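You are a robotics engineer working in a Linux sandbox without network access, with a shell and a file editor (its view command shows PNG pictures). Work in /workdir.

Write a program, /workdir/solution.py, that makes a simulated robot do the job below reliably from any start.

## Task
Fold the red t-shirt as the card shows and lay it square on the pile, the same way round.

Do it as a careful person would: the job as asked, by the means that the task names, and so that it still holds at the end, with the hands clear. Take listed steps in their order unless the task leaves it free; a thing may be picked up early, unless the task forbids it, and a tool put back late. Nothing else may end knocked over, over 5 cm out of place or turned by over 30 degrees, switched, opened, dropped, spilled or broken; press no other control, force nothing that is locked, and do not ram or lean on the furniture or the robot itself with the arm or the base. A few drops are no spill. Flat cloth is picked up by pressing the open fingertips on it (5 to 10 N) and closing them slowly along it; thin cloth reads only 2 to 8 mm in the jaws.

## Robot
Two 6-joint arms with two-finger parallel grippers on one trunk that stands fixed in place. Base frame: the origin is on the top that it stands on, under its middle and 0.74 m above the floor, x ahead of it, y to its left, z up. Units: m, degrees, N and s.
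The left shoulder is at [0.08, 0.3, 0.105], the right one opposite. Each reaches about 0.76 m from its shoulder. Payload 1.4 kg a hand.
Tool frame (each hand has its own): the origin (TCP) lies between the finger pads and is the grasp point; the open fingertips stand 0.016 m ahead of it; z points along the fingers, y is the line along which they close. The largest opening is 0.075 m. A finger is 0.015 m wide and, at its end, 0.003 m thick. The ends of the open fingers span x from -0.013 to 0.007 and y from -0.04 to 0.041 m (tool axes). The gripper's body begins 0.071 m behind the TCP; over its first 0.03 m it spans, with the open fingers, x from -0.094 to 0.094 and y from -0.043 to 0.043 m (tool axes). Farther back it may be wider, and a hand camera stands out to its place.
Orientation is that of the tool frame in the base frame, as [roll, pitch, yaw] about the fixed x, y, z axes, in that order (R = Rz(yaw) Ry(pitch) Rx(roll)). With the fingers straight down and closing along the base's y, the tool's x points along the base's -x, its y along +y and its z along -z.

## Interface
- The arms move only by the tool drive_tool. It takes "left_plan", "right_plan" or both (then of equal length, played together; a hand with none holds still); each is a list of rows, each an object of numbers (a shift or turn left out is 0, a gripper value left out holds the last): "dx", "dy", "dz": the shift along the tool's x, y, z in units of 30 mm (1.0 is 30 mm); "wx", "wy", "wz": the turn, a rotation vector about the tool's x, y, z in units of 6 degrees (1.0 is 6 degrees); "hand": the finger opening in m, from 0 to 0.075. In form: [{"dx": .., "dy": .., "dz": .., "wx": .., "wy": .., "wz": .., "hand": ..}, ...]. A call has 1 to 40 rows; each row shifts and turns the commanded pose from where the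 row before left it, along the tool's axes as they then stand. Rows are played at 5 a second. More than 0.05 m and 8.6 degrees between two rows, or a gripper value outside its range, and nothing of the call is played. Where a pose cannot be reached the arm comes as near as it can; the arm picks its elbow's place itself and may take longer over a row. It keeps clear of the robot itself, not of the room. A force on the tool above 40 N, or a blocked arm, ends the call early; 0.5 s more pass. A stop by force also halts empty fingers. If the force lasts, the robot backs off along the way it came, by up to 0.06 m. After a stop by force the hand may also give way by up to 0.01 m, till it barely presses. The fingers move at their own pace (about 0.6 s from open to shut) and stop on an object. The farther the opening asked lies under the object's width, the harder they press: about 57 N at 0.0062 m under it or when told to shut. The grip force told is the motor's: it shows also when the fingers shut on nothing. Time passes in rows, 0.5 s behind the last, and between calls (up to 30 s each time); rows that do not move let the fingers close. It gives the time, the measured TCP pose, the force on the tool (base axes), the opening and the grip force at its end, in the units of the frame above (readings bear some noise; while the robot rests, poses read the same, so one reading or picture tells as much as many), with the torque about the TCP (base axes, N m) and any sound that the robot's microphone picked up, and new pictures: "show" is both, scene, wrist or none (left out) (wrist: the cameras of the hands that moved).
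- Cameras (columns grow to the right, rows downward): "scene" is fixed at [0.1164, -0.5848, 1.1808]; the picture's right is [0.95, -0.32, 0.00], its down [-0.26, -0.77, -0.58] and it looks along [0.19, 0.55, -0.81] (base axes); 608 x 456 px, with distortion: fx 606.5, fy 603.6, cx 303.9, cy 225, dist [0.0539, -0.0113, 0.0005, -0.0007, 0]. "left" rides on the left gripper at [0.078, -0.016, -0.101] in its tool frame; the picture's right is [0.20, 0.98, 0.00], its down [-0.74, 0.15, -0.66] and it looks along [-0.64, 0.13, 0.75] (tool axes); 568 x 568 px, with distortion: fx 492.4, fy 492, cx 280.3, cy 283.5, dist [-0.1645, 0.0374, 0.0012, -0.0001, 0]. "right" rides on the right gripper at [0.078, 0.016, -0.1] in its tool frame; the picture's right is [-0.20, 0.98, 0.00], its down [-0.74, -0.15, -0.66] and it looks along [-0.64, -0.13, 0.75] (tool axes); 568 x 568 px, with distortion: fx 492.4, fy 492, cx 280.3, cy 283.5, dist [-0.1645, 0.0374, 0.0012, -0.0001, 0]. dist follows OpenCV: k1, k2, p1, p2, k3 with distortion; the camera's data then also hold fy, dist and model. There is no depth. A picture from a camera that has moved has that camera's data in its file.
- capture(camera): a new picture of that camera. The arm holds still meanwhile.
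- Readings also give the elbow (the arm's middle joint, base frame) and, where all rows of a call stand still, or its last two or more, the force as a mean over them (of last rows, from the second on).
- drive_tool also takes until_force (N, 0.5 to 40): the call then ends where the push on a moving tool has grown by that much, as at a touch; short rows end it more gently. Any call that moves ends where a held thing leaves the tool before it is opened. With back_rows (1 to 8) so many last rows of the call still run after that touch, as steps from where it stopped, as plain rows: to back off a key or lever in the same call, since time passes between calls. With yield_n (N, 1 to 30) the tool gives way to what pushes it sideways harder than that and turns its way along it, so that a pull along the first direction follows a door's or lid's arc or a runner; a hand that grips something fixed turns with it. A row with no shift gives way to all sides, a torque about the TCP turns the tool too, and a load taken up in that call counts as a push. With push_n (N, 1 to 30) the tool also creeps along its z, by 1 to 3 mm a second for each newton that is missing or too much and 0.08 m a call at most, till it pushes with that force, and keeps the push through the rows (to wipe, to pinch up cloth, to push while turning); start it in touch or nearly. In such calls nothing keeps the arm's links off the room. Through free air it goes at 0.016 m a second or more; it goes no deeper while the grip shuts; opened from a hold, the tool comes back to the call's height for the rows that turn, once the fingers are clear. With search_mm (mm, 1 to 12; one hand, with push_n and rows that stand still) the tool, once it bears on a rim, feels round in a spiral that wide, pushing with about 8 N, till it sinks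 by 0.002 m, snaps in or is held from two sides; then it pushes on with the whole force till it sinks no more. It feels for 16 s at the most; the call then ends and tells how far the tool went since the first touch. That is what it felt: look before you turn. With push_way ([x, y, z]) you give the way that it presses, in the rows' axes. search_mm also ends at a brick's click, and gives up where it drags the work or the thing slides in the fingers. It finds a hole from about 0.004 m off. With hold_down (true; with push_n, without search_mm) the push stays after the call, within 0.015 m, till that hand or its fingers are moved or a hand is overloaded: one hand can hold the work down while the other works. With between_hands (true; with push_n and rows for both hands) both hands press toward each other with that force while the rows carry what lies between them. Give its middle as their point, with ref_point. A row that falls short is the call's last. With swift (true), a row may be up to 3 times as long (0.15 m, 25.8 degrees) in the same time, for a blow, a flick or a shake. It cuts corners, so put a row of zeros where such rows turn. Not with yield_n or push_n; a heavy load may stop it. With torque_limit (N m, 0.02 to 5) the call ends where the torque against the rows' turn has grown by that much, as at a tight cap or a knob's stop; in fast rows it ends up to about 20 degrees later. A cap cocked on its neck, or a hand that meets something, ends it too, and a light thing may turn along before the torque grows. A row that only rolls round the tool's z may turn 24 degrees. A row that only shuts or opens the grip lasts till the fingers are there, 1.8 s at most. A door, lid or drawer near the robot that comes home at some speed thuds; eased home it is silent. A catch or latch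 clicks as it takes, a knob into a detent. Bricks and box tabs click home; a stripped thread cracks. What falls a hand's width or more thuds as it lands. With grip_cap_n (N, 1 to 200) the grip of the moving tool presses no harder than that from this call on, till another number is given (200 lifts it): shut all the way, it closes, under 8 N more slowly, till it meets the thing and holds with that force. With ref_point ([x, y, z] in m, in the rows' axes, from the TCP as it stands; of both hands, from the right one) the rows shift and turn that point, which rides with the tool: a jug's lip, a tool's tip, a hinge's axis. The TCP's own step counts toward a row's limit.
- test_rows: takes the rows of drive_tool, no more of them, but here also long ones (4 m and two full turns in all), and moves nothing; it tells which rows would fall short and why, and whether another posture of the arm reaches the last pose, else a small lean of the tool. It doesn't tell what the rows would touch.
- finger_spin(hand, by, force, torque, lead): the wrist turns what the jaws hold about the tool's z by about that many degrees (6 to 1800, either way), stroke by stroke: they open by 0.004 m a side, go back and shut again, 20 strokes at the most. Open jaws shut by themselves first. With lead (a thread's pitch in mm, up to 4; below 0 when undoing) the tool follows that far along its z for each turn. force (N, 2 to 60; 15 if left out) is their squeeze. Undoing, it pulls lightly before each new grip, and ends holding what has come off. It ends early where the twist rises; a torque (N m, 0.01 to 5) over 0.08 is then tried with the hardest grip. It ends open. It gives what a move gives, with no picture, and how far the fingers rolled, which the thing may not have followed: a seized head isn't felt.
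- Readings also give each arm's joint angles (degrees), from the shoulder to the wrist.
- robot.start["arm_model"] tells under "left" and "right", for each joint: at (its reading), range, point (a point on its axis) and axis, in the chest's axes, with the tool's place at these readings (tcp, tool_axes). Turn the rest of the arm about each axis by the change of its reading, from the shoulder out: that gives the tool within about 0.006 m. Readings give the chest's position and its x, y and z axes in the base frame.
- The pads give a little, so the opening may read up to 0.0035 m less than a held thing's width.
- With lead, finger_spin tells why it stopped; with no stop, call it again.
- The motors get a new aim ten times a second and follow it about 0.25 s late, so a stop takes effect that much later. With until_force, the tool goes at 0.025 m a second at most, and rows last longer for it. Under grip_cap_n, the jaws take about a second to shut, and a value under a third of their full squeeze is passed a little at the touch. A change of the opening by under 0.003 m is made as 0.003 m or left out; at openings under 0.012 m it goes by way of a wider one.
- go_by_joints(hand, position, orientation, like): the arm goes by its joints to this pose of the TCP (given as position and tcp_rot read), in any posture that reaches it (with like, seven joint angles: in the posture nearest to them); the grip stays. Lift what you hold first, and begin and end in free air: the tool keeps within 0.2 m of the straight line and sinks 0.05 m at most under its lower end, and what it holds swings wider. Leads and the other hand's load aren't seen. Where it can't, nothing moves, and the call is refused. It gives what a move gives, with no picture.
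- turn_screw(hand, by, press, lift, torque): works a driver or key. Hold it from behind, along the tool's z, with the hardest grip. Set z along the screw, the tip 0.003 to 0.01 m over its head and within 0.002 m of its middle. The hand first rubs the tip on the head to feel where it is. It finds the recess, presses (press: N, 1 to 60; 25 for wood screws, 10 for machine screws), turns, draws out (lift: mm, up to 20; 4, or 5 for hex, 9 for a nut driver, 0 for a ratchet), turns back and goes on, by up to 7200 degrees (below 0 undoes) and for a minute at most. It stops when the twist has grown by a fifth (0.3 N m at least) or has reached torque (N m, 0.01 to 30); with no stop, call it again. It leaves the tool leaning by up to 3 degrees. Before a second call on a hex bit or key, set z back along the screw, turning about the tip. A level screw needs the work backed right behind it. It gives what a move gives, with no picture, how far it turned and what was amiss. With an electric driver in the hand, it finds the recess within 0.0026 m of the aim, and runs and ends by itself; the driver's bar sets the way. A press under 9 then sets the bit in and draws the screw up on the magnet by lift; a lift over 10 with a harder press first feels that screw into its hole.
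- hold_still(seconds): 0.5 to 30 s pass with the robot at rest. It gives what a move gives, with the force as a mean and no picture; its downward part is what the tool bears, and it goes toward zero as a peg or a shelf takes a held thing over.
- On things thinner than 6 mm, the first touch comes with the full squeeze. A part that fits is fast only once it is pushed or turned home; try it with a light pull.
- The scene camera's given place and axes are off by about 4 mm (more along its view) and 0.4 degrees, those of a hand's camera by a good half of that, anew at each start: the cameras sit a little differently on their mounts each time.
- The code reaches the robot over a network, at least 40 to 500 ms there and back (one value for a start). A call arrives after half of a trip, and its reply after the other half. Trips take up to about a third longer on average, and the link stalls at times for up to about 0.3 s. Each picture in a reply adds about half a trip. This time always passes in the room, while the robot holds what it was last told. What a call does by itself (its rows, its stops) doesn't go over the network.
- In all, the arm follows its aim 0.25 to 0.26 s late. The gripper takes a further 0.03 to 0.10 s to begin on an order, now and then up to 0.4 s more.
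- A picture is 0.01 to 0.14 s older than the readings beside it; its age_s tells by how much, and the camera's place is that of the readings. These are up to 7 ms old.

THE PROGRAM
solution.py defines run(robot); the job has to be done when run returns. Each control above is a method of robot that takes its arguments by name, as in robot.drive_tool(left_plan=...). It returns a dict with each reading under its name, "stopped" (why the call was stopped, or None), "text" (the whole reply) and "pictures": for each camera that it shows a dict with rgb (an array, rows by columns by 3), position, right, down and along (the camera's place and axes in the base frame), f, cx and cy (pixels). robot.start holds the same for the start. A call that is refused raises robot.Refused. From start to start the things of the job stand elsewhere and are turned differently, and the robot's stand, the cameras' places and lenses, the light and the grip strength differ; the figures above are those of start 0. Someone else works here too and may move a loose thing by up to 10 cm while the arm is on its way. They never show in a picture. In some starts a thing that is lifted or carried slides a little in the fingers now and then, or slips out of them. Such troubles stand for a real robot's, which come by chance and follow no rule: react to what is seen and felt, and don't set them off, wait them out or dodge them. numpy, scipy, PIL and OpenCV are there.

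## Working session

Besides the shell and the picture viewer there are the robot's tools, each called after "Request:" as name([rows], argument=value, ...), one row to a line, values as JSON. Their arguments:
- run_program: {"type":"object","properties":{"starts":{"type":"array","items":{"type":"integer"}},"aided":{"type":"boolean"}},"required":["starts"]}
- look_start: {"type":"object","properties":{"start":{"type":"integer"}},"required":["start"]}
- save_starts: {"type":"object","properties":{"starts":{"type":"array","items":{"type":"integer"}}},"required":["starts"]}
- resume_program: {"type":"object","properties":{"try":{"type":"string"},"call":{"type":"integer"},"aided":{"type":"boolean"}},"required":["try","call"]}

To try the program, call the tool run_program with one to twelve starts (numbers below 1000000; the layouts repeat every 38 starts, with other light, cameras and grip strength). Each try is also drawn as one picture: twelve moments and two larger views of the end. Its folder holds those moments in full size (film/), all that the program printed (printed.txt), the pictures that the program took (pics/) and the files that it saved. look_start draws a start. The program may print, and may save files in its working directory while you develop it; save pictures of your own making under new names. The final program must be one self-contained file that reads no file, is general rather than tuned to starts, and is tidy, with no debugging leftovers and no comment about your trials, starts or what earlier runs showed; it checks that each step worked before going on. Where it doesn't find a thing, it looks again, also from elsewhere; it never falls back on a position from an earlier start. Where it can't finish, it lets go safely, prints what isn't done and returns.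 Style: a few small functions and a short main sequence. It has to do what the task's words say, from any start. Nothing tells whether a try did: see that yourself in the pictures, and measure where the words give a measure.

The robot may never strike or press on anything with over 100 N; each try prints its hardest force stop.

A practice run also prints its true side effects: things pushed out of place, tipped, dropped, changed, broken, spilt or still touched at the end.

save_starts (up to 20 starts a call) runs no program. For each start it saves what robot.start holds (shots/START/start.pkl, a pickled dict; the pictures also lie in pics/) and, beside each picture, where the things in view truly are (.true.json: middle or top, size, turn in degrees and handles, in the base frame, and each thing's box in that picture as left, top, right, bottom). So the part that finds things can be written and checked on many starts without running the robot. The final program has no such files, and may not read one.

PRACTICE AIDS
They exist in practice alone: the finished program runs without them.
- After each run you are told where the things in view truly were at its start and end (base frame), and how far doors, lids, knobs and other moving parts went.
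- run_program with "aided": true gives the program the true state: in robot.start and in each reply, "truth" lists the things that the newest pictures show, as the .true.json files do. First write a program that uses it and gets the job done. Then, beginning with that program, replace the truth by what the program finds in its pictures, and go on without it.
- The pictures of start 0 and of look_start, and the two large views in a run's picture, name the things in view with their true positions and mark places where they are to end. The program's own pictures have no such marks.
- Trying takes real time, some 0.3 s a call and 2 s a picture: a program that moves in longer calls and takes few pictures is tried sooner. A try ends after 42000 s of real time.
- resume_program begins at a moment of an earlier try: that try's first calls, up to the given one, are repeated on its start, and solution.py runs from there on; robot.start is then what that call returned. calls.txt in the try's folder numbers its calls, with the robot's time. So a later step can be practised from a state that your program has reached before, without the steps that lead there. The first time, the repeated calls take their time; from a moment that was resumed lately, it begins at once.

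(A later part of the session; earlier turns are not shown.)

View /workdir/tmp/t.png

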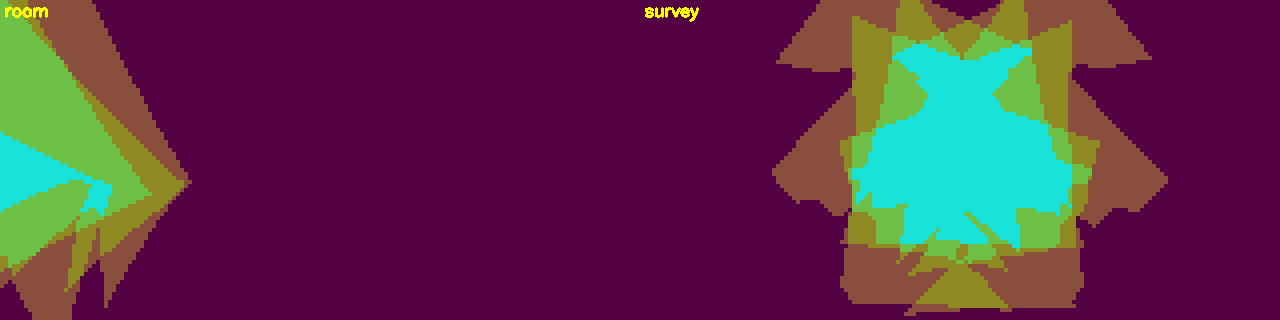

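```bash
cd /workdir/dev; wc -l *.py; cat k3.py lib.py
```

```text
    18 E3.py
    26 E4.py
    28 c10.py
    29 c11.py
    24 c12.py
    17 c13.py
    38 c4.py
    49 c5.py
    24 c6.py
    20 c7.py
    20 c8.py
    46 c9.py
    37 cal.py
    34 cal2.py
    30 cal3.py
    42 col.py
    17 d1.py
    11 dry.py
    16 edges.py
    13 ev.py
    38 ex.py
    39 fake.py
    10 fk2.py
    29 fk3.py
    10 hf.py
   172 job.py
    49 k3.py
    37 kin.py
    19 kin2.py
    13 lay.py
   162 lib.py
     9 lv.py
    69 m3.py
    73 mot.py
    67 mot2.py
    40 place.py
   170 plan.py
    17 pr.py
    34 pr2.py
    14 rm.py
    31 rp.py
    12 rz.py
    46 see.py
    10 sq.py
    28 sv.py
    12 tp.py
    30 troom.py
    23 tv.py
    32 util.py
  1834 total
import numpy as np, cv2, time
from scipy.spatial.transform import Rotation as Rot
HANDS=('left','right'); SIDE={'left':1,'right':-1}
BASE={h:np.array([0.06,0.3*SIDE[h],0.105]) for h in HANDS}
LOW=np.array([-145,-42,14,-88,-88,-118.]);HIGH=np.array([145,118,175,88,88,118.])
UP=np.array([0,0,1.]); TIP=np.array([-0.003,0,0.016])
def dot(a,b): return (a*b).sum(-1)
def unit(v): return v/np.maximum(np.linalg.norm(v,axis=-1,keepdims=True),1e-9)
def heading(a): return np.stack([np.cos(a),np.sin(a),np.zeros_like(a,float)],-1)
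def turn(axis,deg):
    v=np.asarray(axis)*np.radians(deg)[...,None]
    return Rot.from_rotvec(v.reshape(-1,3)).as_matrix().reshape(v.shape[:-1]+(3,3))
def tool(yaw,tilt=0,lean=0):
    return turn(UP,yaw)@turn([0,-1,0],tilt)@turn([1,0,0],lean)@np.diag([-1.,1,-1])
def chain(h,q):
    a,q2,q3,q4,b,q6=np.moveaxis(np.radians(q),-1,0)[...,None]
    r,t=heading(a[...,0]),heading(a[...,0]+np.pi/2)
    d=lambda f:np.sin(f)*r+np.cos(f)*UP
    phi=q2+q3+q4
    s=BASE[h]+0.02*r;e=s+0.264*d(q2);f=e+0.2522*d(q2+q3-np.radians(13.76));w=f+0.075*d(phi)
    z=np.cos(b)*d(phi)+np.sin(b)*t;n=d(phi+np.pi/2)
    x=np.cos(q6)*n+np.sin(q6)*np.cross(z,n)
    return w+0.181*z+0.041*x,np.stack([x,np.cross(z,x),z],-1),(s,e,f,w,n,t)
def fk(h,q): return chain(h,q)[:2]
def ik(h,tip,R,off=0):
    x,z=R[...,0],R[...,2]
    w=tip-0.181*z-0.041*x-BASE[h]
    a=np.arctan2(w[...,1],w[...,0]);r,t=heading(a),heading(a+np.pi/2)
    phi=(np.arctan2(dot(z,r),z[...,2])+0.4*np.pi)%(2*np.pi)-0.4*np.pi
    n=np.cos(phi)[...,None]*r-np.sin(phi)[...,None]*UP
    u=dot(w,r)-0.02-0.075*np.sin(phi);v=w[...,2]-0.075*np.cos(phi)
    e=np.arccos(np.clip((u*u+v*v-0.264**2-0.2522**2)/(2*0.264*0.2522),-1,1))
    q2=np.arctan2(u,v)-np.arctan2(0.2522*np.sin(e),0.264+0.2522*np.cos(e));q3=e+np.radians(13.76)
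    q=np.degrees(np.stack([a,q2,q3,phi-q2-q3,np.arcsin(np.clip(dot(z,t),-1,1)),np.arctan2(dot(np.cross(n,x),z),dot(n,x))],-1))
    return q,np.minimum(np.minimum(q-off-LOW,HIGH-q+off).min(-1),(0.5162-np.hypot(u,v))*500)
TILTS=np.array(sorted(np.arange(-40,125,1.),key=abs))
def reach(h,tip,R,off=0):
    out=tip-BASE[h]
    q,m=ik(h,tip,turn(unit(np.cross(out,UP)),TILTS)@R,off)
    k=np.argmax(np.minimum(m,4)); return q[k],m[k]
def az(h,p): return np.degrees(np.arctan2(p[1]-BASE[h][1],p[0]-BASE[h][0]))
def qread(h,r):
    j=np.array(r[h+'_joint angles'])[[0,1,3,4,5,6]]-[0,0,0,0,90,0];s=SIDE[h]
    return j*[-s,1,1,1,s,-s]
if __name__=='__main__':
    import kin2
    q=np.array([10,20,80,50,20,30.]);p,R=kin2.fk('left',q);print(p+R@TIP,fk('left',q)[0],ik('left',*fk('left',q)),np.abs(tool(20,30,10)-kin2.tool(20,30,10)).max())
    j=[1,2,0,3,4,80,7];print(kin2.qread('right',j),qread('right',{'right_joint angles':j}),kin2.qread('left',j),qread('left',{'left_joint angles':j}))
    t=time.time();print(reach('left',np.array([.6,.3,0]),tool(0)),time.time()-t)
from k3 import *
import os,pickle,sys
DEAD=np.array([0.4,0.9,0.6,0.6,0.55,0.45]); PLAY=np.array([0.14,0.03,0.03,0.05,0.07,0.11]); STIFF=np.array([80,80,80,30,10,10.])
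KNOWN={h+'_'+k for h in HANDS for k in ('position','tcp_rot','contact_force','mean force','ft_torque','opening','grasp_force','joint angles','elbow')}|{'time_s','chest position','chest axes'}
def mirror(h,q): g=SIDE[h]; return np.array(q,float)*[g,1,1,1,g,g]
VIEWS=[[22,-15,88,76,-45,-110],[-5,-5,85,72,-45,-110],[-12,-25,95,78,-45,-110],[-19,3,85,66,-27,-80],[0,-15,83,78,-59,-100]]
PARK={h:np.array([0,-35,110,75,0,0.]) for h in HANDS}
def thing(r,n='red t-shirt'): return next((t for t in r['truth'] if t['name']==n),None)
def start_no(): return int(os.getcwd().split('start')[-1].split('_')[0])
def angle(R,S): return np.degrees(Rot.from_matrix(np.swapaxes(R,-1,-2)@S).magnitude())
def bearing(v): return np.degrees(np.arctan2(v[1],v[0]))
def levers(h,q,back=0.):
    p,R,(s,e,f,w,n,t)=chain(h,q);z=R[...,2];c=p-back*z
    return np.stack([dot(np.cross(c-o,-UP),a) for o,a in ((s,UP),(s,t),(e,t),(f,t),(w,-n),(w,z))],-1)
def sag(h,q):
    p,R,(s,e,f,w,n,t)=chain(h,q);c=w+0.06*R[...,2];d=np.zeros(q.shape)
    L=lambda o,a:dot(np.cross(c-o,-UP),a)
    d[...,1]=1.8*L(s,t)*np.sin(np.radians(q[...,0]))**2;d[...,3]=3.6*L(f,t);d[...,4]=-10.8*L(w,n)
    return d
PRIOR=np.array([.5,.15,.15,3,2,3]+[.25]*3+[.0015]*3+[.008,.008,1e-5])
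def posed(h,q,x): p,R=fk(h,q+x[:6]+sag(h,q)); return p+x[12:],R
def rays(c,uv):
    K=np.array([[c['f'],0,c['cx']],[0,c['fy'],c['cy']],[0,0,1]])
    x=cv2.undistortPointsIter(uv.reshape(-1,1,2).astype(np.float64),K,np.array(c['dist']),None,None,(3,20,1e-9)).reshape(-1,2)
    return np.c_[x,np.ones(len(x))]
def largest(mask):
    n,lab,st,_=cv2.connectedComponentsWithStats(mask.astype(np.uint8));return lab==1+st[1:,4].argmax() if n>1 else mask
def unhidden(views):
    b=np.percentile([cv2.blur(v['rgb'],(5,5)).max(2) for v in views],85,axis=0)
    return cv2.dilate(np.maximum.accumulate(largest(b<0.6*np.median(b[:280])),0).astype(np.uint8),np.ones((13,13)))==0
def feats(c):
    g=cv2.createCLAHE(3,(6,6)).apply(cv2.GaussianBlur(c['rgb'][...,0],(0,0),0.8))
    k,d=cv2.SIFT_create(1500,contrastThreshold=0.012).detectAndCompute(g,255*c['free'].astype(np.uint8))
    return rays(c,np.array([a.pt for a in k])),np.sqrt(d/d.sum(1,keepdims=True))
def matches(V):
    F=[feats(v) for v in V];M=[]
    for i in range(len(V)):
        for j in range(i):
            S=F[i][1]@F[j][1].T;k=S.argmax(1);two=np.partition(S,-2,1)[:,-2:];ok=((1-two[:,1])<0.6*(1-two[:,0]))&(S.argmax(0)[k]==np.arange(len(k)))
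            a,b=F[i][0][ok],F[j][0][k[ok]];mv=np.linalg.norm(a-b,axis=1)>0.01;a,b=a[mv],b[mv]
            if len(a)<12: continue
            k=cv2.findEssentialMat(a[:,:2],b[:,:2],np.eye(3),cv2.RANSAC,0.999,0.002)[1].ravel()>0
            if k.sum()>=12 and k.mean()>0.5: M+=[(i,j,a[s],b[s]) for s in np.random.default_rng(0).permutation(np.nonzero(k)[0])[:50]]
    return [np.array(x) for x in zip(*M)]
def place(v,x):
    p,R=posed(v['hand'],v['q'],x); return p+R@(v['mount']+x[9:12]),R@v['axes']@turn(x[6:9],1)
def fit(V):
    I,J,a,b=matches(V)
    def res(y):
        x=dict(zip(HANDS,y.reshape(2,-1)*PRIOR));P,A=map(np.array,zip(*[place(v,x[v['hand']]) for v in V]))
        t=unit(P[J]-P[I]);u=np.einsum('nij,nj->ni',A[I],a);w=np.einsum('nij,nj->ni',A[J],b);na,nb=np.cross(t,u),np.cross(t,w)
        return dot(na,w)/np.sqrt(dot(na,na)+dot(nb,nb)+1e-4)*490
    y=np.zeros(2*len(PRIOR));E=np.eye(len(y))
    for it in range(10):
        r=res(y);w=0.4/np.sqrt(1+(r/max(0.5,8/2**it))**2);D=np.array([(res(y+1e-3*e)-r)*w/1e-3 for e in E])
        y-=np.linalg.solve(D@D.T+E,D@(r*w)+y)
    print('fit',len(r),np.median(np.abs(r)).round(2))
    return dict(zip(HANDS,y.reshape(2,-1)*PRIOR))
class Arms:
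    def __init__(s,robot):
        s.r=robot; s.last=robot.start; s.q={}; s.sent={}; s.way={}; s.goal={}; s.log=[]; s.free={}; s.quiet=False; s.file=open('moves.txt','w'); s.x={h:np.zeros(15) for h in HANDS}; s.push={h:0 for h in HANDS}
        for h in HANDS: s.sync(h)
    def state(s): return {k:pickle.loads(pickle.dumps(getattr(s,k))) for k in ('q','sent','way','goal','x','push')}|{'free':s.free}
    def meas(s,h): return qread(h,s.last)-PLAY*s.way[h]
    def tip(s,h): return posed(h,s.meas(h),s.x[h])[0]
    def aim(s,h): return posed(h,s.q[h],s.x[h])
    def sync(s,h):
        s.q[h]=qread(h,s.last); s.sent[h]=fk(h,s.q[h]); s.way[h]=np.zeros(6); s.goal[h]=s.aim(h); s.push[h]=0
    def solve(s,h,p,R):
        q,m=reach(h,p-s.x[h][12:],R,s.x[h][:6]); return q-s.x[h][:6]-sag(h,q),m
    def view(s,h):
        c=s.last['pictures'][h]; p,R=fk(h,qread(h,s.last))
        return s.placed({**c,'hand':h,'free':s.free.get(h),'q':s.meas(h),'mount':R.T@(c['position']-p),'axes':R.T@np.array([c['right'],c['down'],c['along']]).T})
    def placed(s,v):
        p,A=place(v,s.x[v['hand']]); return {**v,'position':p,'right':A[:,0],'down':A[:,1],'along':A[:,2]}
    def note(s,tag,used,t,N=''):
        r=dict(s.last); r['pictures']={h:s.view(h) if h in HANDS else c for h,c in r['pictures'].items()}; s.log.append((tag,r,s.state()))
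        notes=[l for l in s.last['text'].split('\n') if l.split(':')[0].strip() not in KNOWN and 'joints allow' not in l and 'so far' not in l and 'stops so far' not in l and l]
        if 1:
            print('%d %-7s t=%.1f real=%.0f %s'%(len(s.log),tag,s.last['time_s'],time.time()-t,N),*['%s%s e%s F%s o%s'%(h[0],np.round(s.aim(h)[0]*1000).astype(int).tolist(),np.round((s.tip(h)-s.aim(h)[0])*1000).astype(int).tolist(),np.round(s.last[h+'_contact_force']).astype(int).tolist(),s.last[h+'_opening']) for h in sorted(used)],*[n[:200] for n in notes],flush=True,file=sys.stdout if notes else s.file)
    def save(s): pickle.dump(s.log,open('log.pkl','wb'))
    def path(s,h,goal):
        q0=s.q[h]
        if not isinstance(goal,tuple):
            s.goal[h]=posed(h,goal,s.x[h]); return lambda f:q0+(goal-q0)*f
        p0,R0=s.aim(h); p=np.array([a if b is None else b for a,b in zip(p0,goal[0])]); R=s.goal[h][1] if goal[1] is None else goal[1]
        s.goal[h]=(p,R); q,m=s.solve(h,p,R)
        if m<1: print('UNREACHABLE',h,p.round(3),m)
        w=Rot.from_matrix(posed(h,q,s.x[h])[1]@R0.T).as_rotvec(degrees=True)
        return lambda f:s.solve(h,p0+(p-p0)*f,turn(w,f)@R0)[0]
    def go(s,*steps,tag='',show='none',**kw):
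        rows={h:[] for h in HANDS}; used=set(); swift=False
        for st in steps:
            path={h:s.path(h,st[h]) for h in HANDS if h in st}; size=0
            used|={h for h in HANDS if h in st or h[0]+'o' in st}
            for h in path:
                p,R=fk(h,np.array([path[h](f) for f in np.linspace(0,1,7)]))
                size=max(size,30*np.linalg.norm(np.diff(p,axis=0),axis=1).max()/st.get('v',0.25),30*angle(R[:-1],R[1:]).max()/st.get('w',80))
            n=st.get('n') or max(1,int(np.ceil(size-1e-6)))
            for i in range(n):
                for h in HANDS:
                    if h in path:
                        q=path[h]((i+1)/n); s.way[h]=np.clip(s.way[h]+(q-s.q[h])/0.7,-1,1); s.q[h]=q; s.push[h]+=(st.get('press',0)-s.push[h])/(n-i)
                    aim=s.q[h]+DEAD*s.way[h]+np.degrees(s.push[h]*levers(h,s.q[h])/STIFF)
                    (p,R),(p2,S)=s.sent[h],fk(h,aim); s.sent[h]=(p2,S)
                    d=R.T@(p2-S@TIP-p+R@TIP); w=Rot.from_matrix(R.T@S).as_rotvec(degrees=True)
                    swift|=bool(np.linalg.norm(d)>0.0495 or np.linalg.norm(w)>8.5)
                    row=dict(zip(('dx','dy','dz','wx','wy','wz'),map(float,np.r_[d/0.03,w/6])))
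                    if h[0]+'o' in st and i==0: row['hand']=float(st[h[0]+'o'])
                    rows[h].append(row)
        N=len(rows['left']); t=time.time()
        if swift: kw['swift']=True
        for k in range(0,N,40):
            s.last=s.r.drive_tool(**{h+'_plan':rows[h][k:k+40] for h in used},show=show if k+40>=N else 'none',**kw)
            short=s.last['stopped'] or 'out of reach' in s.last['text']
            if short: break
        s.note(tag,used,t,'rows=%d%s'%(N,'S'*swift))
        if short:
            for h in used: s.sync(h)
        return s.last
def calibrate(A,c):
    V=[];A.quiet=True
    for h in HANDS:
        g=SIDE[h];Q=[mirror(h,q) for q in VIEWS]
        for da,z,d,tl in ((-70,.2,.07,0),(-35,.15,.08,-10),(0,.2,.10,0),(35,.15,.08,-10),(70,.2,.07,0),(30,.2,.15,20),(-30,.2,.15,20)):
            p=c*[1,1,0]-d*heading(np.radians(az(h,c)+g*da))+UP*z
            p[0]=max(p[0],0.19); p[1]=g*np.clip(g*p[1],-0.15,0.27)
            Q.append(reach(h,p,tool(az(h,p)+np.clip(bearing(c-p)-az(h,p),-80,80),tl))[0])
        for q in Q: A.go({h:q},tag='cal',show='wrist');V.append(A.view(h))
        A.go({h:PARK[h]},tag='park');A.free[h]=unhidden(V[-len(Q):])
    V=[{**v,'free':A.free[v['hand']]} for v in V];A.x=fit(V);A.quiet=False
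    return [A.placed(v) for v in V]
HAND=np.array([(0,y,-.016,.015) for y in(-.025,.025)]+[(-.007,y,-.056,.025) for y in(-.025,.025)]+[(x,y,-.101,.02) for x in(-.075,-.027,.023,.081) for y in(-.025,.025)]+[(.085,0,-.121,.03),(-.041,0,-.141,.035),(-.041,0,-.181,.035)])
RADII=np.array([.02,.02,.027,.027]+[.02]*4+[.016]*4+[.025,.033,.037,.04,.035,.05,.042,.04,.04,.042,.056,.04,.04,.042,.055,.045])
def balls(h,q):
    p,R,(s,e,f,w,n,t)=chain(h,q)
    arm=[w-0.065*n,w-0.05*n+(f-w)*2/3]+[f+(e-f)*a for a in(0,.2,.4,.6,.8,1)]+[s+(e-s)*a for a in(.75,.5,.25,0)]+[BASE[h]-0.06*UP+0*s]
    return np.concatenate([p[...,None,:]+HAND[:,:3]@np.swapaxes(R,-1,-2),np.stack(arm,-2)],-2)
def gap(a,b):
    a,b=a[...,:26,:],b[...,:26,:];d=dot(a,a)[...,None]+dot(b,b)[...,None,:]-2*a@np.swapaxes(b,-1,-2)
    return (np.sqrt(np.abs(d))-RADII[:26,None]-RADII[:26]).min((-1,-2))
def selfgap(b):
    x,y,z=b[...,0],np.abs(b[...,1]),b[...,2];hand=(...,slice(15))
    pole=(np.minimum(np.hypot(x,y)-0.016,np.sqrt(x*x+y*y+(z-0.02)**2)-0.066)-RADII).min(-1)
    plate=(np.sqrt((x-0.06)**2+(y-np.clip(y,0.23,0.37))**2+z*z)-0.056-RADII)[hand].min(-1)
    own=(np.linalg.norm(b[...,:15,None,:]-b[...,None,-5:,:],axis=-1)-RADII[:15,None]-RADII[-5:]).min((-1,-2))
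    return np.minimum(np.minimum(pole,plate),own)
def grips(h,p,want,slack=45):
    d,t=np.meshgrid(np.arange(-slack,slack+1,7.5),np.arange(-42,43,6.));d=np.r_[d.ravel(),d.ravel()];t=np.r_[t.ravel(),t.ravel()]
    yaw=want+d+180*(np.arange(len(d))>=len(d)/2);R=tool(yaw,t);q,m=ik(h,p,R);q2,m2=ik(h,p+0.04*UP,R)
    cost=(d/25)**2+(t/25)**2+(q[:,5]/100)**2;B=balls(h,q)
    k=np.argsort(cost);k=k[((m>9)&(m2>5)&(selfgap(B)>0.005))[k]]
    return R[k],B[k],cost[k]
def grip_pair(P,want,slack=45):
    (Ra,Ba,ca),(Rb,Bb,cb)=[[x[:60] for x in grips(h,P[h],want[h],slack)] for h in HANDS]
    c=ca[:,None]+cb+np.maximum(0.02-gap(Ba[:,None],Bb[None]),0)*400
    i,j=np.unravel_index(c.argmin(),c.shape);return dict(left=Ra[i],right=Rb[j])
def resume(robot,run):
    A=Arms(robot);L=pickle.load(open(f'/workdir/runs/{run}/log.pkl','rb'))
    e=min(L,key=lambda l:abs(l[1]['time_s']-robot.start['time_s']));print('resumed at',e[0],e[1]['time_s'],robot.start['time_s'])
    for k,v in e[2].items(): setattr(A,k,v)
    return A
```

```bash
cd /workdir/dev; cat plan.py see.py
```

```text
from lib import *
LENGTH,BODY,STRIP,BITE=0.44,0.16,0.09,0.022
RES=0.005;X0,Y0=0.85,0.85;SHAPE=(200,340)
def V(*a): return np.array(a+(0,)*(3-len(a)),float)
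def toward(deg): return heading(np.radians(deg))
def wrap(a): return (a+180)%360-180
def norm(v): return np.linalg.norm(v,axis=-1)
def bearing(v): return np.degrees(np.arctan2(v[...,1],v[...,0]))
def other(h): return HANDS[h=='left']
def at(M,p):
    return M[np.clip(((X0-p[...,0])/RES+.5).astype(int),0,M.shape[0]-1),np.clip(((Y0-p[...,1])/RES+.5).astype(int),0,M.shape[1]-1)]
def put(pose,P):
    """points of a frame (x, y, angle) in the base frame"""
    P=np.asarray(P,float);P=np.concatenate([P,np.zeros(P.shape[:-1]+(3-P.shape[-1],))],-1)
    g=np.asarray(pose,float).reshape(np.shape(pose)[:-1]+(1,)*(P.ndim-1)+(3,));c,s=np.cos(np.radians(g[...,2])),np.sin(np.radians(g[...,2]))
    return np.stack([g[...,0]+c*P[...,0]-s*P[...,1],g[...,1]+s*P[...,0]+c*P[...,1],P[...,2]+0*c],-1)
def off_line(p,a,b):
    d=b-a;return norm(p-a-d*np.clip(dot(p-a,d)/(dot(d,d)+1e-9),0,1)[...,None])
def excess(x,scale): return (np.maximum(x,0)/scale)**3
def strain1(h,p):
    b=BASE[h][:2];r=norm(p[...,:2]-b);z=np.minimum(p[...,2],0.2)
    return excess(r-0.45-0.5*z,0.075)+excess(0.2+z/4-r,0.03)+excess(0.16-off_line(np.zeros(2),b,p[...,:2]),0.03)
def strain(P):
    l,r=P[...,0,:2],P[...,1,:2];a,b=BASE['left'][:2],BASE['right'][:2]
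    apart=np.minimum(off_line(l,b,r),off_line(r,a,l))
    side=lambda p,q,s:np.sign((q-p)[...,0]*(s-p)[...,1]-(q-p)[...,1]*(s-p)[...,0])
    crossed=(side(a,l,b)!=side(a,l,r))&(side(b,r,a)!=side(b,r,l))
    return (strain1('left',P[...,0,:])+strain1('right',P[...,1,:])+excess(np.minimum(0.22,norm(l-r))-apart,0.035)+50*crossed).max(-1)
def either(P): return np.minimum(strain(P),strain(P[...,::-1,:]))
PLACES=np.stack(np.meshgrid(np.arange(.1,.56,.015),np.arange(-.39,.40,.015),np.arange(-180,180,7.5)),-1).reshape(-1,3)
def crowding(room,P,margin=0.03): return (np.clip(margin-at(room['clear'],P),0,0.12)/0.025)**2
LEANS=np.array([(a,b) for a in range(-40,100,8) for b in(-36,-24,-12,0,12,24,36)],float)
def postures(room,h,P,yaw,wish,slack,scoop):
    off=np.arange(-slack,slack+1,15.);spin=np.r_[off,off+180][:,None];a=np.unwrap(bearing(P-BASE[h]),period=360)
    rel=np.unwrap(yaw,period=360)-a;rel=wrap(rel[1]+spin)+rel-rel[1];held=np.clip(rel,-105,105)
    tilt=toward(a-90)[:,None]*LEANS[:,:1]+toward(a)[:,None]*LEANS[:,1:]
    R=turn(tilt,1)@tool(a+held)[:,:,None]
    R[:,1]=turn(np.cross(-UP,scoop),1)@tool(yaw[1]+spin,np.linspace(-44,44,len(LEANS)))
    care=np.where(P[:,2]<0.1,4,0.5)+8*(np.arange(len(P))==1)
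    c=(1-dot(R[...,2],wish[:,None]))*care[:,None]+((rel-held)**2*care/4000+(np.r_[off,off][:,None]/30)**2/len(P))[...,None]
    return rated(room,h,P,R,c)
def rated(room,h,P,R,c):
    q,m=ik(h,P[:,None],R);B=balls(h,q).astype(np.float32);body=B[...,4:21,:]
    over=(body[...,2]-RADII[4:21]-at(room['height'],body)).min(-1)
    return R,B,c+excess(12-m,5)+excess(0.03-selfgap(B),0.012)+np.minimum(excess(0.02-over,0.01),20),q[...,5]
def smoothest(R,B,c,roll):
    z=R[...,2];total,back=c[:,0],[]
    for k in range(1,c.shape[1]):
        t=total[:,None]+20*np.abs(1-z[:,k]@np.swapaxes(z[:,k-1],1,2))**1.5+100*(np.abs(roll[:,k,:,None]-roll[:,k-1,None])>120);back.append(t.argmin(-1));total=t.min(-1)+c[:,k]
    s,l=np.unravel_index(total.argmin(),total.shape);L=[l]
    for b in back[::-1]: L.insert(0,b[s,L[0]])
    k=(s,np.arange(len(L)),L);return R[k],B[k],k
def plan(room,hands,P,yaw,lean=0.45,slack=15,scoop=np.zeros(3)):
    """P: K x hands x 3, yaw: K x hands (direction of tool x)"""
    lean=lean*unit((P[-1]-P[-2])*[1,1,0]) if np.isscalar(lean) else lean
    out=P[-1]+0.03*unit(UP+lean)+0.006*unit(lean);P=np.r_[[P[0]+0.08*UP],P,[out,out+0.07*UP]];yaw=np.r_[yaw[:1],yaw,yaw[-1:],yaw[-1:]]
    wish=-UP+0*P;wish[-4:-1]-=lean;wish[:2]+=unit(scoop)*np.tan(np.radians(norm(scoop)))[...,None]
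    if len(hands)==2:
        d=(P[:,::-1]-P)*[1,1,0];wish=wish+unit(d)*np.clip((0.24-norm(d))*3.5,0,0.45)[...,None]
    return choose(P,[postures(room,h,P[:,i],yaw[:,i],unit(wish[:,i]),slack,(scoop+0*P[0])[i]) for i,h in enumerate(hands)])
def choose(P,O):
    S=[smoothest(*o) for o in O];clash=lambda a,b:excess(0.03-gap(a,b),0.012)
    if len(O)==2:
        for i in(0,1,0):
            if clash(S[0][1],S[1][1]).sum()>0.1: R,B,c,roll=O[i];S[i]=smoothest(R,B,c+clash(B,S[1-i][1][:,None]),roll)
    c=sum(o[2][s[2]] for o,s in zip(O,S))+(clash(S[0][1],S[1][1]) if len(O)==2 else 0)
    return c,P,np.stack([s[0] for s in S],1)
def arc(a,b,rise=0.42,n=6):
    t=np.linspace(0,np.pi,n+1).reshape((-1,)+(1,)*a.ndim)
    return a+(b-a)*(0.5*t/np.pi+0.25*(1-np.cos(t)))+UP*rise*norm(b-a)[...,None]*np.sin(t)
# shirt frame: x from the hem to the collar (collar's top at 0), y to the left
def side_fold(s):
    a=np.array([V(-LENGTH+.015,s*(BODY-.012)),V(-.125,s*.225)]);return arc(a,a*[1,-1,1]+V(0,2*s*STRIP))
def hem_fold():
    a=np.array([V(-LENGTH+.012,.072),V(-LENGTH+.012,-.072)]);return arc(a,a*[0,1,1]+V(-.03,0,.018))
def lay_path(length,pleat=0,drag=0.05):
    """(distance behind the end point, height) of a hand that lays a hanging cloth"""
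    top=length-pleat+drag;low=0.1+pleat/2
    mid=[(low,length-(top-low)*0.9),(low-0.02,0.06)] if pleat else [(top-0.55*length,0.45*length)]
    return np.array([(top,length+0.06),(top,length-0.015),(top/2+mid[0][0]/2,length/2+mid[0][1]/2-0.005)]+mid+[(0.04,0.03),(0,0.007)])
def first_fold(s):
    p=lay_path(STRIP+0.24)-[(0,0.03)]*(np.arange(6)==0)[:,None];return np.array([[V(x,s*(STRIP-d),z) for x in(-LENGTH+BITE,-.017-BITE)] for d,z in p])
def half_outline(s):
    return np.array([(x,s*y) for x,y in[(-LENGTH,STRIP),(-.33,STRIP),(-.2,STRIP),(-.1,STRIP),(-.02,STRIP),(0,0),(-.04,-.14),(-.11,-.24),(-.19,-.19),(-.3,-BODY),(-LENGTH,-BODY),(-LENGTH,-.03)]])
def round_pole(x0,x1,w):
    """cost of a cloth rectangle that would lie on the pole"""
    a=np.radians(PLACES[:,2]);x=-PLACES[:,0]*np.cos(a)-PLACES[:,1]*np.sin(a);y=PLACES[:,0]*np.sin(a)-PLACES[:,1]*np.cos(a)
    return excess(0.08-np.hypot(x-np.clip(x,x0,x1),y-np.clip(y,-w,w)),0.015)
def strip_costs(room,s,order):
    lay=put(PLACES,first_fold(s)[[0,-2,-1]][:,::order]);fold=put(PLACES,side_fold(-s)[[0,-1]])
    return [crowding(room,put(PLACES,half_outline(s)),0.02).sum(-1)*2+round_pole(-LENGTH,0,STRIP)+6*crowding(room,fold[:,0],0.04).sum(-1),strain(lay),either(fold),0.4*either(put(PLACES,hem_fold()[::3]))]
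def either_plan(room,P,yaw,lean=0.45,slack=15):
    k=1 if strain(P)<strain(P[:,::-1]) else -1
    return plan(room,HANDS,P[:,::k],np.full(P.shape[:2],yaw),lean,slack)
def strip_places(room):
    out={}
    for s in(1,-1):
        order=-s;c=sum(strip_costs(room,s,order));k=np.argsort(c)[:16]
        c=c[k]+[0.3*either_plan(room,put(g,hem_fold()),g[2]+90,0.3,15)[0].sum() for g in PLACES[k]];out[s,order]=(c.min(),PLACES[k[c.argmin()]])
    return out
def hang_path(x_end,length,w,pleat=0):
    return np.array([[V(x_end+d,y,z) for y in(w/2,-w/2)] for d,z in lay_path(length,pleat)])
def flat_place(room):
    best=[]
    for pleat in(.08,.13):
        hem=pleat-LENGTH;path=hang_path(hem+BITE,LENGTH-BITE,.28,pleat)
        soft=[(0,.056),(0,-.056),(-.044,.145),(-.044,-.145),(hem,BODY),(hem,-BODY)]
        c=strain(put(PLACES,path[[0,-2,-1]]))+crowding(room,put(PLACES,soft),0.02).sum(-1)*0.5+round_pole(hem,0,BODY)+pleat*20
        c+=crowding(room,put(PLACES,[(-.15,.22),(-.15,-.22)]),0).sum(-1)*0.1
        nxt=[]
        for (s,o),(cost,_) in room['strips'].items():
            P=put(PLACES,[(hem+.012,-s*STRIP),(-.04,-s*STRIP)][::o]);nxt.append(cost+2*strain(P[:,None])+crowding(room,P,0.06).sum(-1))
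        c+=np.min(nxt,0);k=c.argmin();best.append((c[k],PLACES[k],pleat,put(PLACES[k],path)))
    return min(best,key=lambda b:b[0])
def open_place(room,w,length):
    best=[]
    for order in(1,):
        path=hang_path(-length,length,w)[:,::order];hem=put(PLACES,[(0,BODY),(0,-BODY)])
        c=strain(put(PLACES,path[[0,-2,-1]]))+crowding(room,hem,0.07).sum(-1)+2*either(hem[:,None])+round_pole(-length,0,w/2)+3*crowding(room,put(PLACES,path[-1]),0.05).sum(-1)
        c+=crowding(room,put(PLACES,[(-length*a,y) for a in(.2,.5,.8) for y in(-.15,-.05,.05,.15)]),0).sum(-1)
        k=c.argmin();best.append((c[k],PLACES[k],put(PLACES[k],path)))
    return min(best,key=lambda b:b[0])
HALF=np.array([(-.015,0),(0,.056),(-.044,.145),(-.11,.248),(-.192,.2),(-.185,BODY),(-LENGTH,BODY)]);TEE=np.r_[HALF,HALF[:0:-1]*[1,-1]]

def glide(a,b,n):
    """n steps between two pairs of points that turn as a rigid pair; the pair keeps its left hand on the left"""
    t=np.linspace(0,1,n+2)[1:-1,None];u,v=a[0]-a[1],b[0]-b[1];f,g=wrap(bearing(u)-90)+90,wrap(bearing(v)-90)+90
    m=a.mean(0)+(b-a).mean(0)*t;d=toward(f+(g-f)*t[:,0])*(norm(u)+(norm(v)-norm(u))*t)/2
    return np.stack([m+d,m-d],1)
def turning(P): return np.unwrap(bearing(P[:,0]-P[:,1]),period=360)[:,None]+np.zeros(2)
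def flip_plan(room,g,P0,target,bite=0.04,lean=0.6):
    """P0: pinches at the collar end (left, right); the packet ends face up at target"""
    L=0.22-bite;s=-np.sign(dot(P0[0]-P0[1],toward(g[2]+90)));w=norm(P0[0]-P0[1])
    down=put(target,[[V(.11-bite-d*L,k*s*w/2,h*L+e) for k in(1,-1)] for d,h,e in((1.15,1,.03),(1.15,1,-.005),(.75,.76,0),(.38,.46,0),(.1,.15,.006),(0,0,.012))])
    up=[P0-toward(g[2])*d*L+UP*h for d,h in((.25,.1),(.7,L+.03))]
    P=np.r_[[P0],up,glide(up[-1],down[0],1),down]
    return plan(room,HANDS,P,turning(P),lean,15)
def carry_plan(room,g,P0,target,z,x=0.03,tip=8,rest=0):
    """P0: side pinches (left, right); the packet ends at target with its underside at z"""
    s=np.sign(dot(P0[0]-P0[1],toward(g[2]+90)));w=norm(P0[0]-P0[1])-0.024
    down=put(target,[[V(x-d,k*s*w/2,z+h) for k in(1,-1)] for d,h in((.025,.085),(.02,.05),(0,.014))])
    up=P0.mean(0)*[1,1,0]+unit(P0-P0.mean(0))*w/2+UP*(z+.085)
    P=np.r_[[P0],[up],glide(up,down[0],2),down]
    return plan(room,HANDS,P,turning(P)-90,0.6*unit(P[-1]-P[-1,::-1]),0,tip*unit(P0[::-1]-P0))
MOUNT={h:(V(.081,-.016*SIDE[h],-.117),unit(np.array([-.45,.1*SIDE[h],.88]))) for h in HANDS}
def view_poses(room,h,target,dist=0.4,n=3):
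    """joint angles from which the hand's camera looks down on target, from n directions"""
    off,a,spin=[x.ravel() for x in np.meshgrid([0,8,16,24,32,40],np.arange(0,360,30),np.arange(0,360,15))]
    mount,ray=MOUNT[h];R=turn(toward(a),off)@tool(spin)@turn(unit(np.cross(ray,UP)),np.degrees(np.arccos(ray[2])))
    eye=target-dist*(R@ray);q,m=ik(h,eye-R@mount,R);B=balls(h,q)
    c=off/10+excess(8-m,2)+excess(.04-selfgap(B),.01)+excess(.04-(B[...,:21,2]-RADII[:21]-at(room['height'],B[...,:21,:])).min(-1),.01);out=[]
    for _ in range(n): k=c.argmin();out.append(q[k]);c+=4*np.exp(-(norm(eye-eye[k])/.12)**2)
    return out

def roll_plan(room,g,P0,target,z,x=0.02,way=1,high=0.19,verbose=False):
    s=np.sign(dot(P0[0]-P0[1],toward(g[2]+90)));w=norm(P0[0]-P0[1])-0.024;side=s*np.array([1,-1])
    a,b=wrap(g[2]+90*s-90)+90,wrap(target[2]-90*s-90)+90;start,end=put(g,V(x)),put(target,V(x));mid=np.r_[(start+end)[:2]/2,0];mid[0]=max(mid[0],.33)
    mid=mid if norm(end-start)<0.15 else V(.36,.1*np.sign(target[1]))
    C=np.array([start,start,start+.08*UP,(start+mid)/2+.14*UP]+[mid+high*UP]*5+[(mid+end)/2+(z+.11)*UP,end+(z+.06)*UP,end+(z+.018)*UP,end+(z+.035)*UP,end+(z+.1)*UP])
    t=np.r_[0,0,0,0,0,.25,.5,.75,np.ones(6)];F=turn(toward(a+(b-a)/2),way*180*t)@turn(UP,g[2])
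    P=C[:,None]+(F[:,None]@(side[:,None]*V(0,w/2))[...,None])[...,0];P[1]=P0;P[0]=P0+.08*UP;P[-2:]+=0.03*unit(P[-1]-C[-1])
    bend,twist,lag=[v.ravel() for v in np.meshgrid(np.arange(8,160,16.),np.arange(-60,61,15.),[-20,0,20.])];first=np.arange(-45,46,15.);O=[]
    for i,h in enumerate(HANDS):
        G=turn([0,1,0],lag)@turn([-side[i],0,0],bend)@turn([0,1,0],twist)
        R=F[None,:,None]@G@tool(np.array([0.,180]))[:,None,None]
        c=((twist-first[:,None,None])/40)**2+(lag/25)**2+np.sin(np.pi*t)[:,None]*((bend-90)/40)**2+0.3*((bend-90)/60)**2
        c[:,1]+=50*((bend>8)|(lag!=0)|(twist!=first[:,None]));c[:,0]+=((bend-8)/20)**2
        R,B,k,roll=rated(room,h,P[:,i],R,0);O.append((np.repeat(R,7,0),np.repeat(B,7,0),np.repeat(k,7,0)+np.tile(c,(2,1,1)),np.repeat(roll,7,0)))
        if verbose: k=smoothest(*O[-1])[2];print(h,first[k[0]%7],*['%d/%d/%d'%(bend[l],twist[l],lag[l]) for l in k[2]])
    return choose(P,O)
from plan import *
from scipy import ndimage
FINE=0.002
GRID=np.stack(np.meshgrid(X0-FINE*np.arange(475),Y0-FINE*np.arange(850),[0.],indexing='ij'),-1)[:,:,0].astype(np.float32)
def pixel(v,P):
    d=(P-v['position'])@np.array([v['right'],v['down'],v['along']]).T;x,y=d[...,0]/np.maximum(d[...,2],1e-3),d[...,1]/np.maximum(d[...,2],1e-3)
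    k1,k2,p1,p2,_=v['dist'];r=np.minimum(x*x+y*y,1.2);g=1+k1*r+k2*r*r
    return np.stack([v['cx']+v['f']*(x*g+2*p1*x*y+p2*(r+2*x*x)),v['cy']+v['fy']*(y*g+p1*(r+2*y*y)+2*p2*x*y)],-1).astype(np.float32)
def from_above(v,image,z=0.004): return cv2.remap(image,pixel(v,GRID+z*UP),None,cv2.INTER_LINEAR)
def colours(v):
    rgb=cv2.GaussianBlur(v['rgb'],(0,0),0.8).astype(np.float32)+4
    return np.log(rgb[...,0]/rgb[...,1]),v['free']
def depth_in(mask,res=FINE):
    d=lambda m:np.maximum(cv2.distanceTransform(m.astype(np.uint8),cv2.DIST_L2,5)-.5,0)
    return (d(mask)-d(~mask))*res
def silhouette(views,z=0.004):
    yes=no=0
    for v in views:
        red,ok=colours(v);m=from_above(v,np.dstack([ok&(red>0.45),ok&(red<=0.45)]).astype(np.float32),z);yes=yes+m[...,0];no=no+m[...,1]
    red=largest(cv2.morphologyEx(((yes>0.5)&(no<0.5)).astype(np.uint8),cv2.MORPH_OPEN,np.ones((2,2))));mask=ndimage.binary_fill_holes(red)
    return dict(mask=mask,holes=mask&(yes<0.5)&(no>0.5),depth=depth_in(mask),views=views)
def sample(M,P): return ndimage.map_coordinates(M,[(X0-P[...,0])/FINE,(Y0-P[...,1])/FINE],order=1,mode='nearest')
def along(corners,step=0.012):
    """points and outward normals along a polyline that runs anticlockwise"""
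    C=put((0,0,0),corners);s=np.r_[0,np.cumsum(norm(np.diff(C,axis=0)))];t=np.arange(step/2,s[-1],step)
    f=lambda t:np.stack([np.interp(t,s,c) for c in C.T],-1)
    return f(t),np.cross(unit(f(t+step/2)-f(t-step/2)),UP)
def rim(mask):
    c=max(cv2.findContours(mask.astype(np.uint8),cv2.RETR_EXTERNAL,cv2.CHAIN_APPROX_NONE)[0],key=len)[:,0]
    return ndimage.gaussian_filter1d(np.c_[X0-FINE*c[:,1],Y0-FINE*c[:,0]],1.5,axis=0,mode='wrap')
def misfit(seen,poses,P,N,cap=0.012):
    e=sample(seen['depth'],put(poses,np.array([P-0.006*N,P+0.006*N])))-np.array([[0.006],[-0.006]])
    return np.minimum(np.abs(e),cap).mean((-1,-2))
def find(seen,outline,near=None,within=0.1):
    P,N=along(outline);C,M=along(rim(seen['mask']),0.01);k=np.linspace(0,len(P)-1,9).astype(int)[1:-1]
    a=(bearing(M)[:,None]-bearing(N[k])).ravel();G=np.c_[np.repeat(C[:,:2],len(k),0),a]
    G[:,:2]-=(turn(UP,a)@np.tile(P[k],(len(C),1))[...,None])[:,:2,0]
    if near is not None: G=np.r_[[near],G[(norm(G[:,:2]-near[:2])<within)&(np.abs(wrap(G[:,2]-near[2]))<30)]]
    mid=P.mean(0);P=P-mid;G[:,:2]=put(G,mid)[:,:2];G=G[np.argsort(misfit(seen,G,P,N,0.02))[:12]]
    moves=np.stack(np.meshgrid(*[[0,-1,1]]*3),-1).reshape(-1,3)*[1,1,400]
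    for step in np.repeat([.006,.003,.0015,.0007],4):
        T=G[:,None]+step*moves;c=misfit(seen,T,P,N);G=T[np.arange(len(G)),c.argmin(1)]
    g=G[c.min(1).argmin()];return np.r_[put(g,-mid)[:2],wrap(g[2])],c.min()
HEM=[(.11,BODY),(0,BODY),(0,-BODY),(.11,-BODY)]
COLLAR=[(-.04,-.135),(-.012,-.07),(0,-.056),(-.013,-.035),(-.016,0),(-.013,.035),(0,.056),(-.012,.07),(-.04,.135)]
def box(a,b): return [(a/2,-b/2),(a/2,b/2),(-a/2,b/2),(-a/2,-b/2),(a/2,-b/2)]
```

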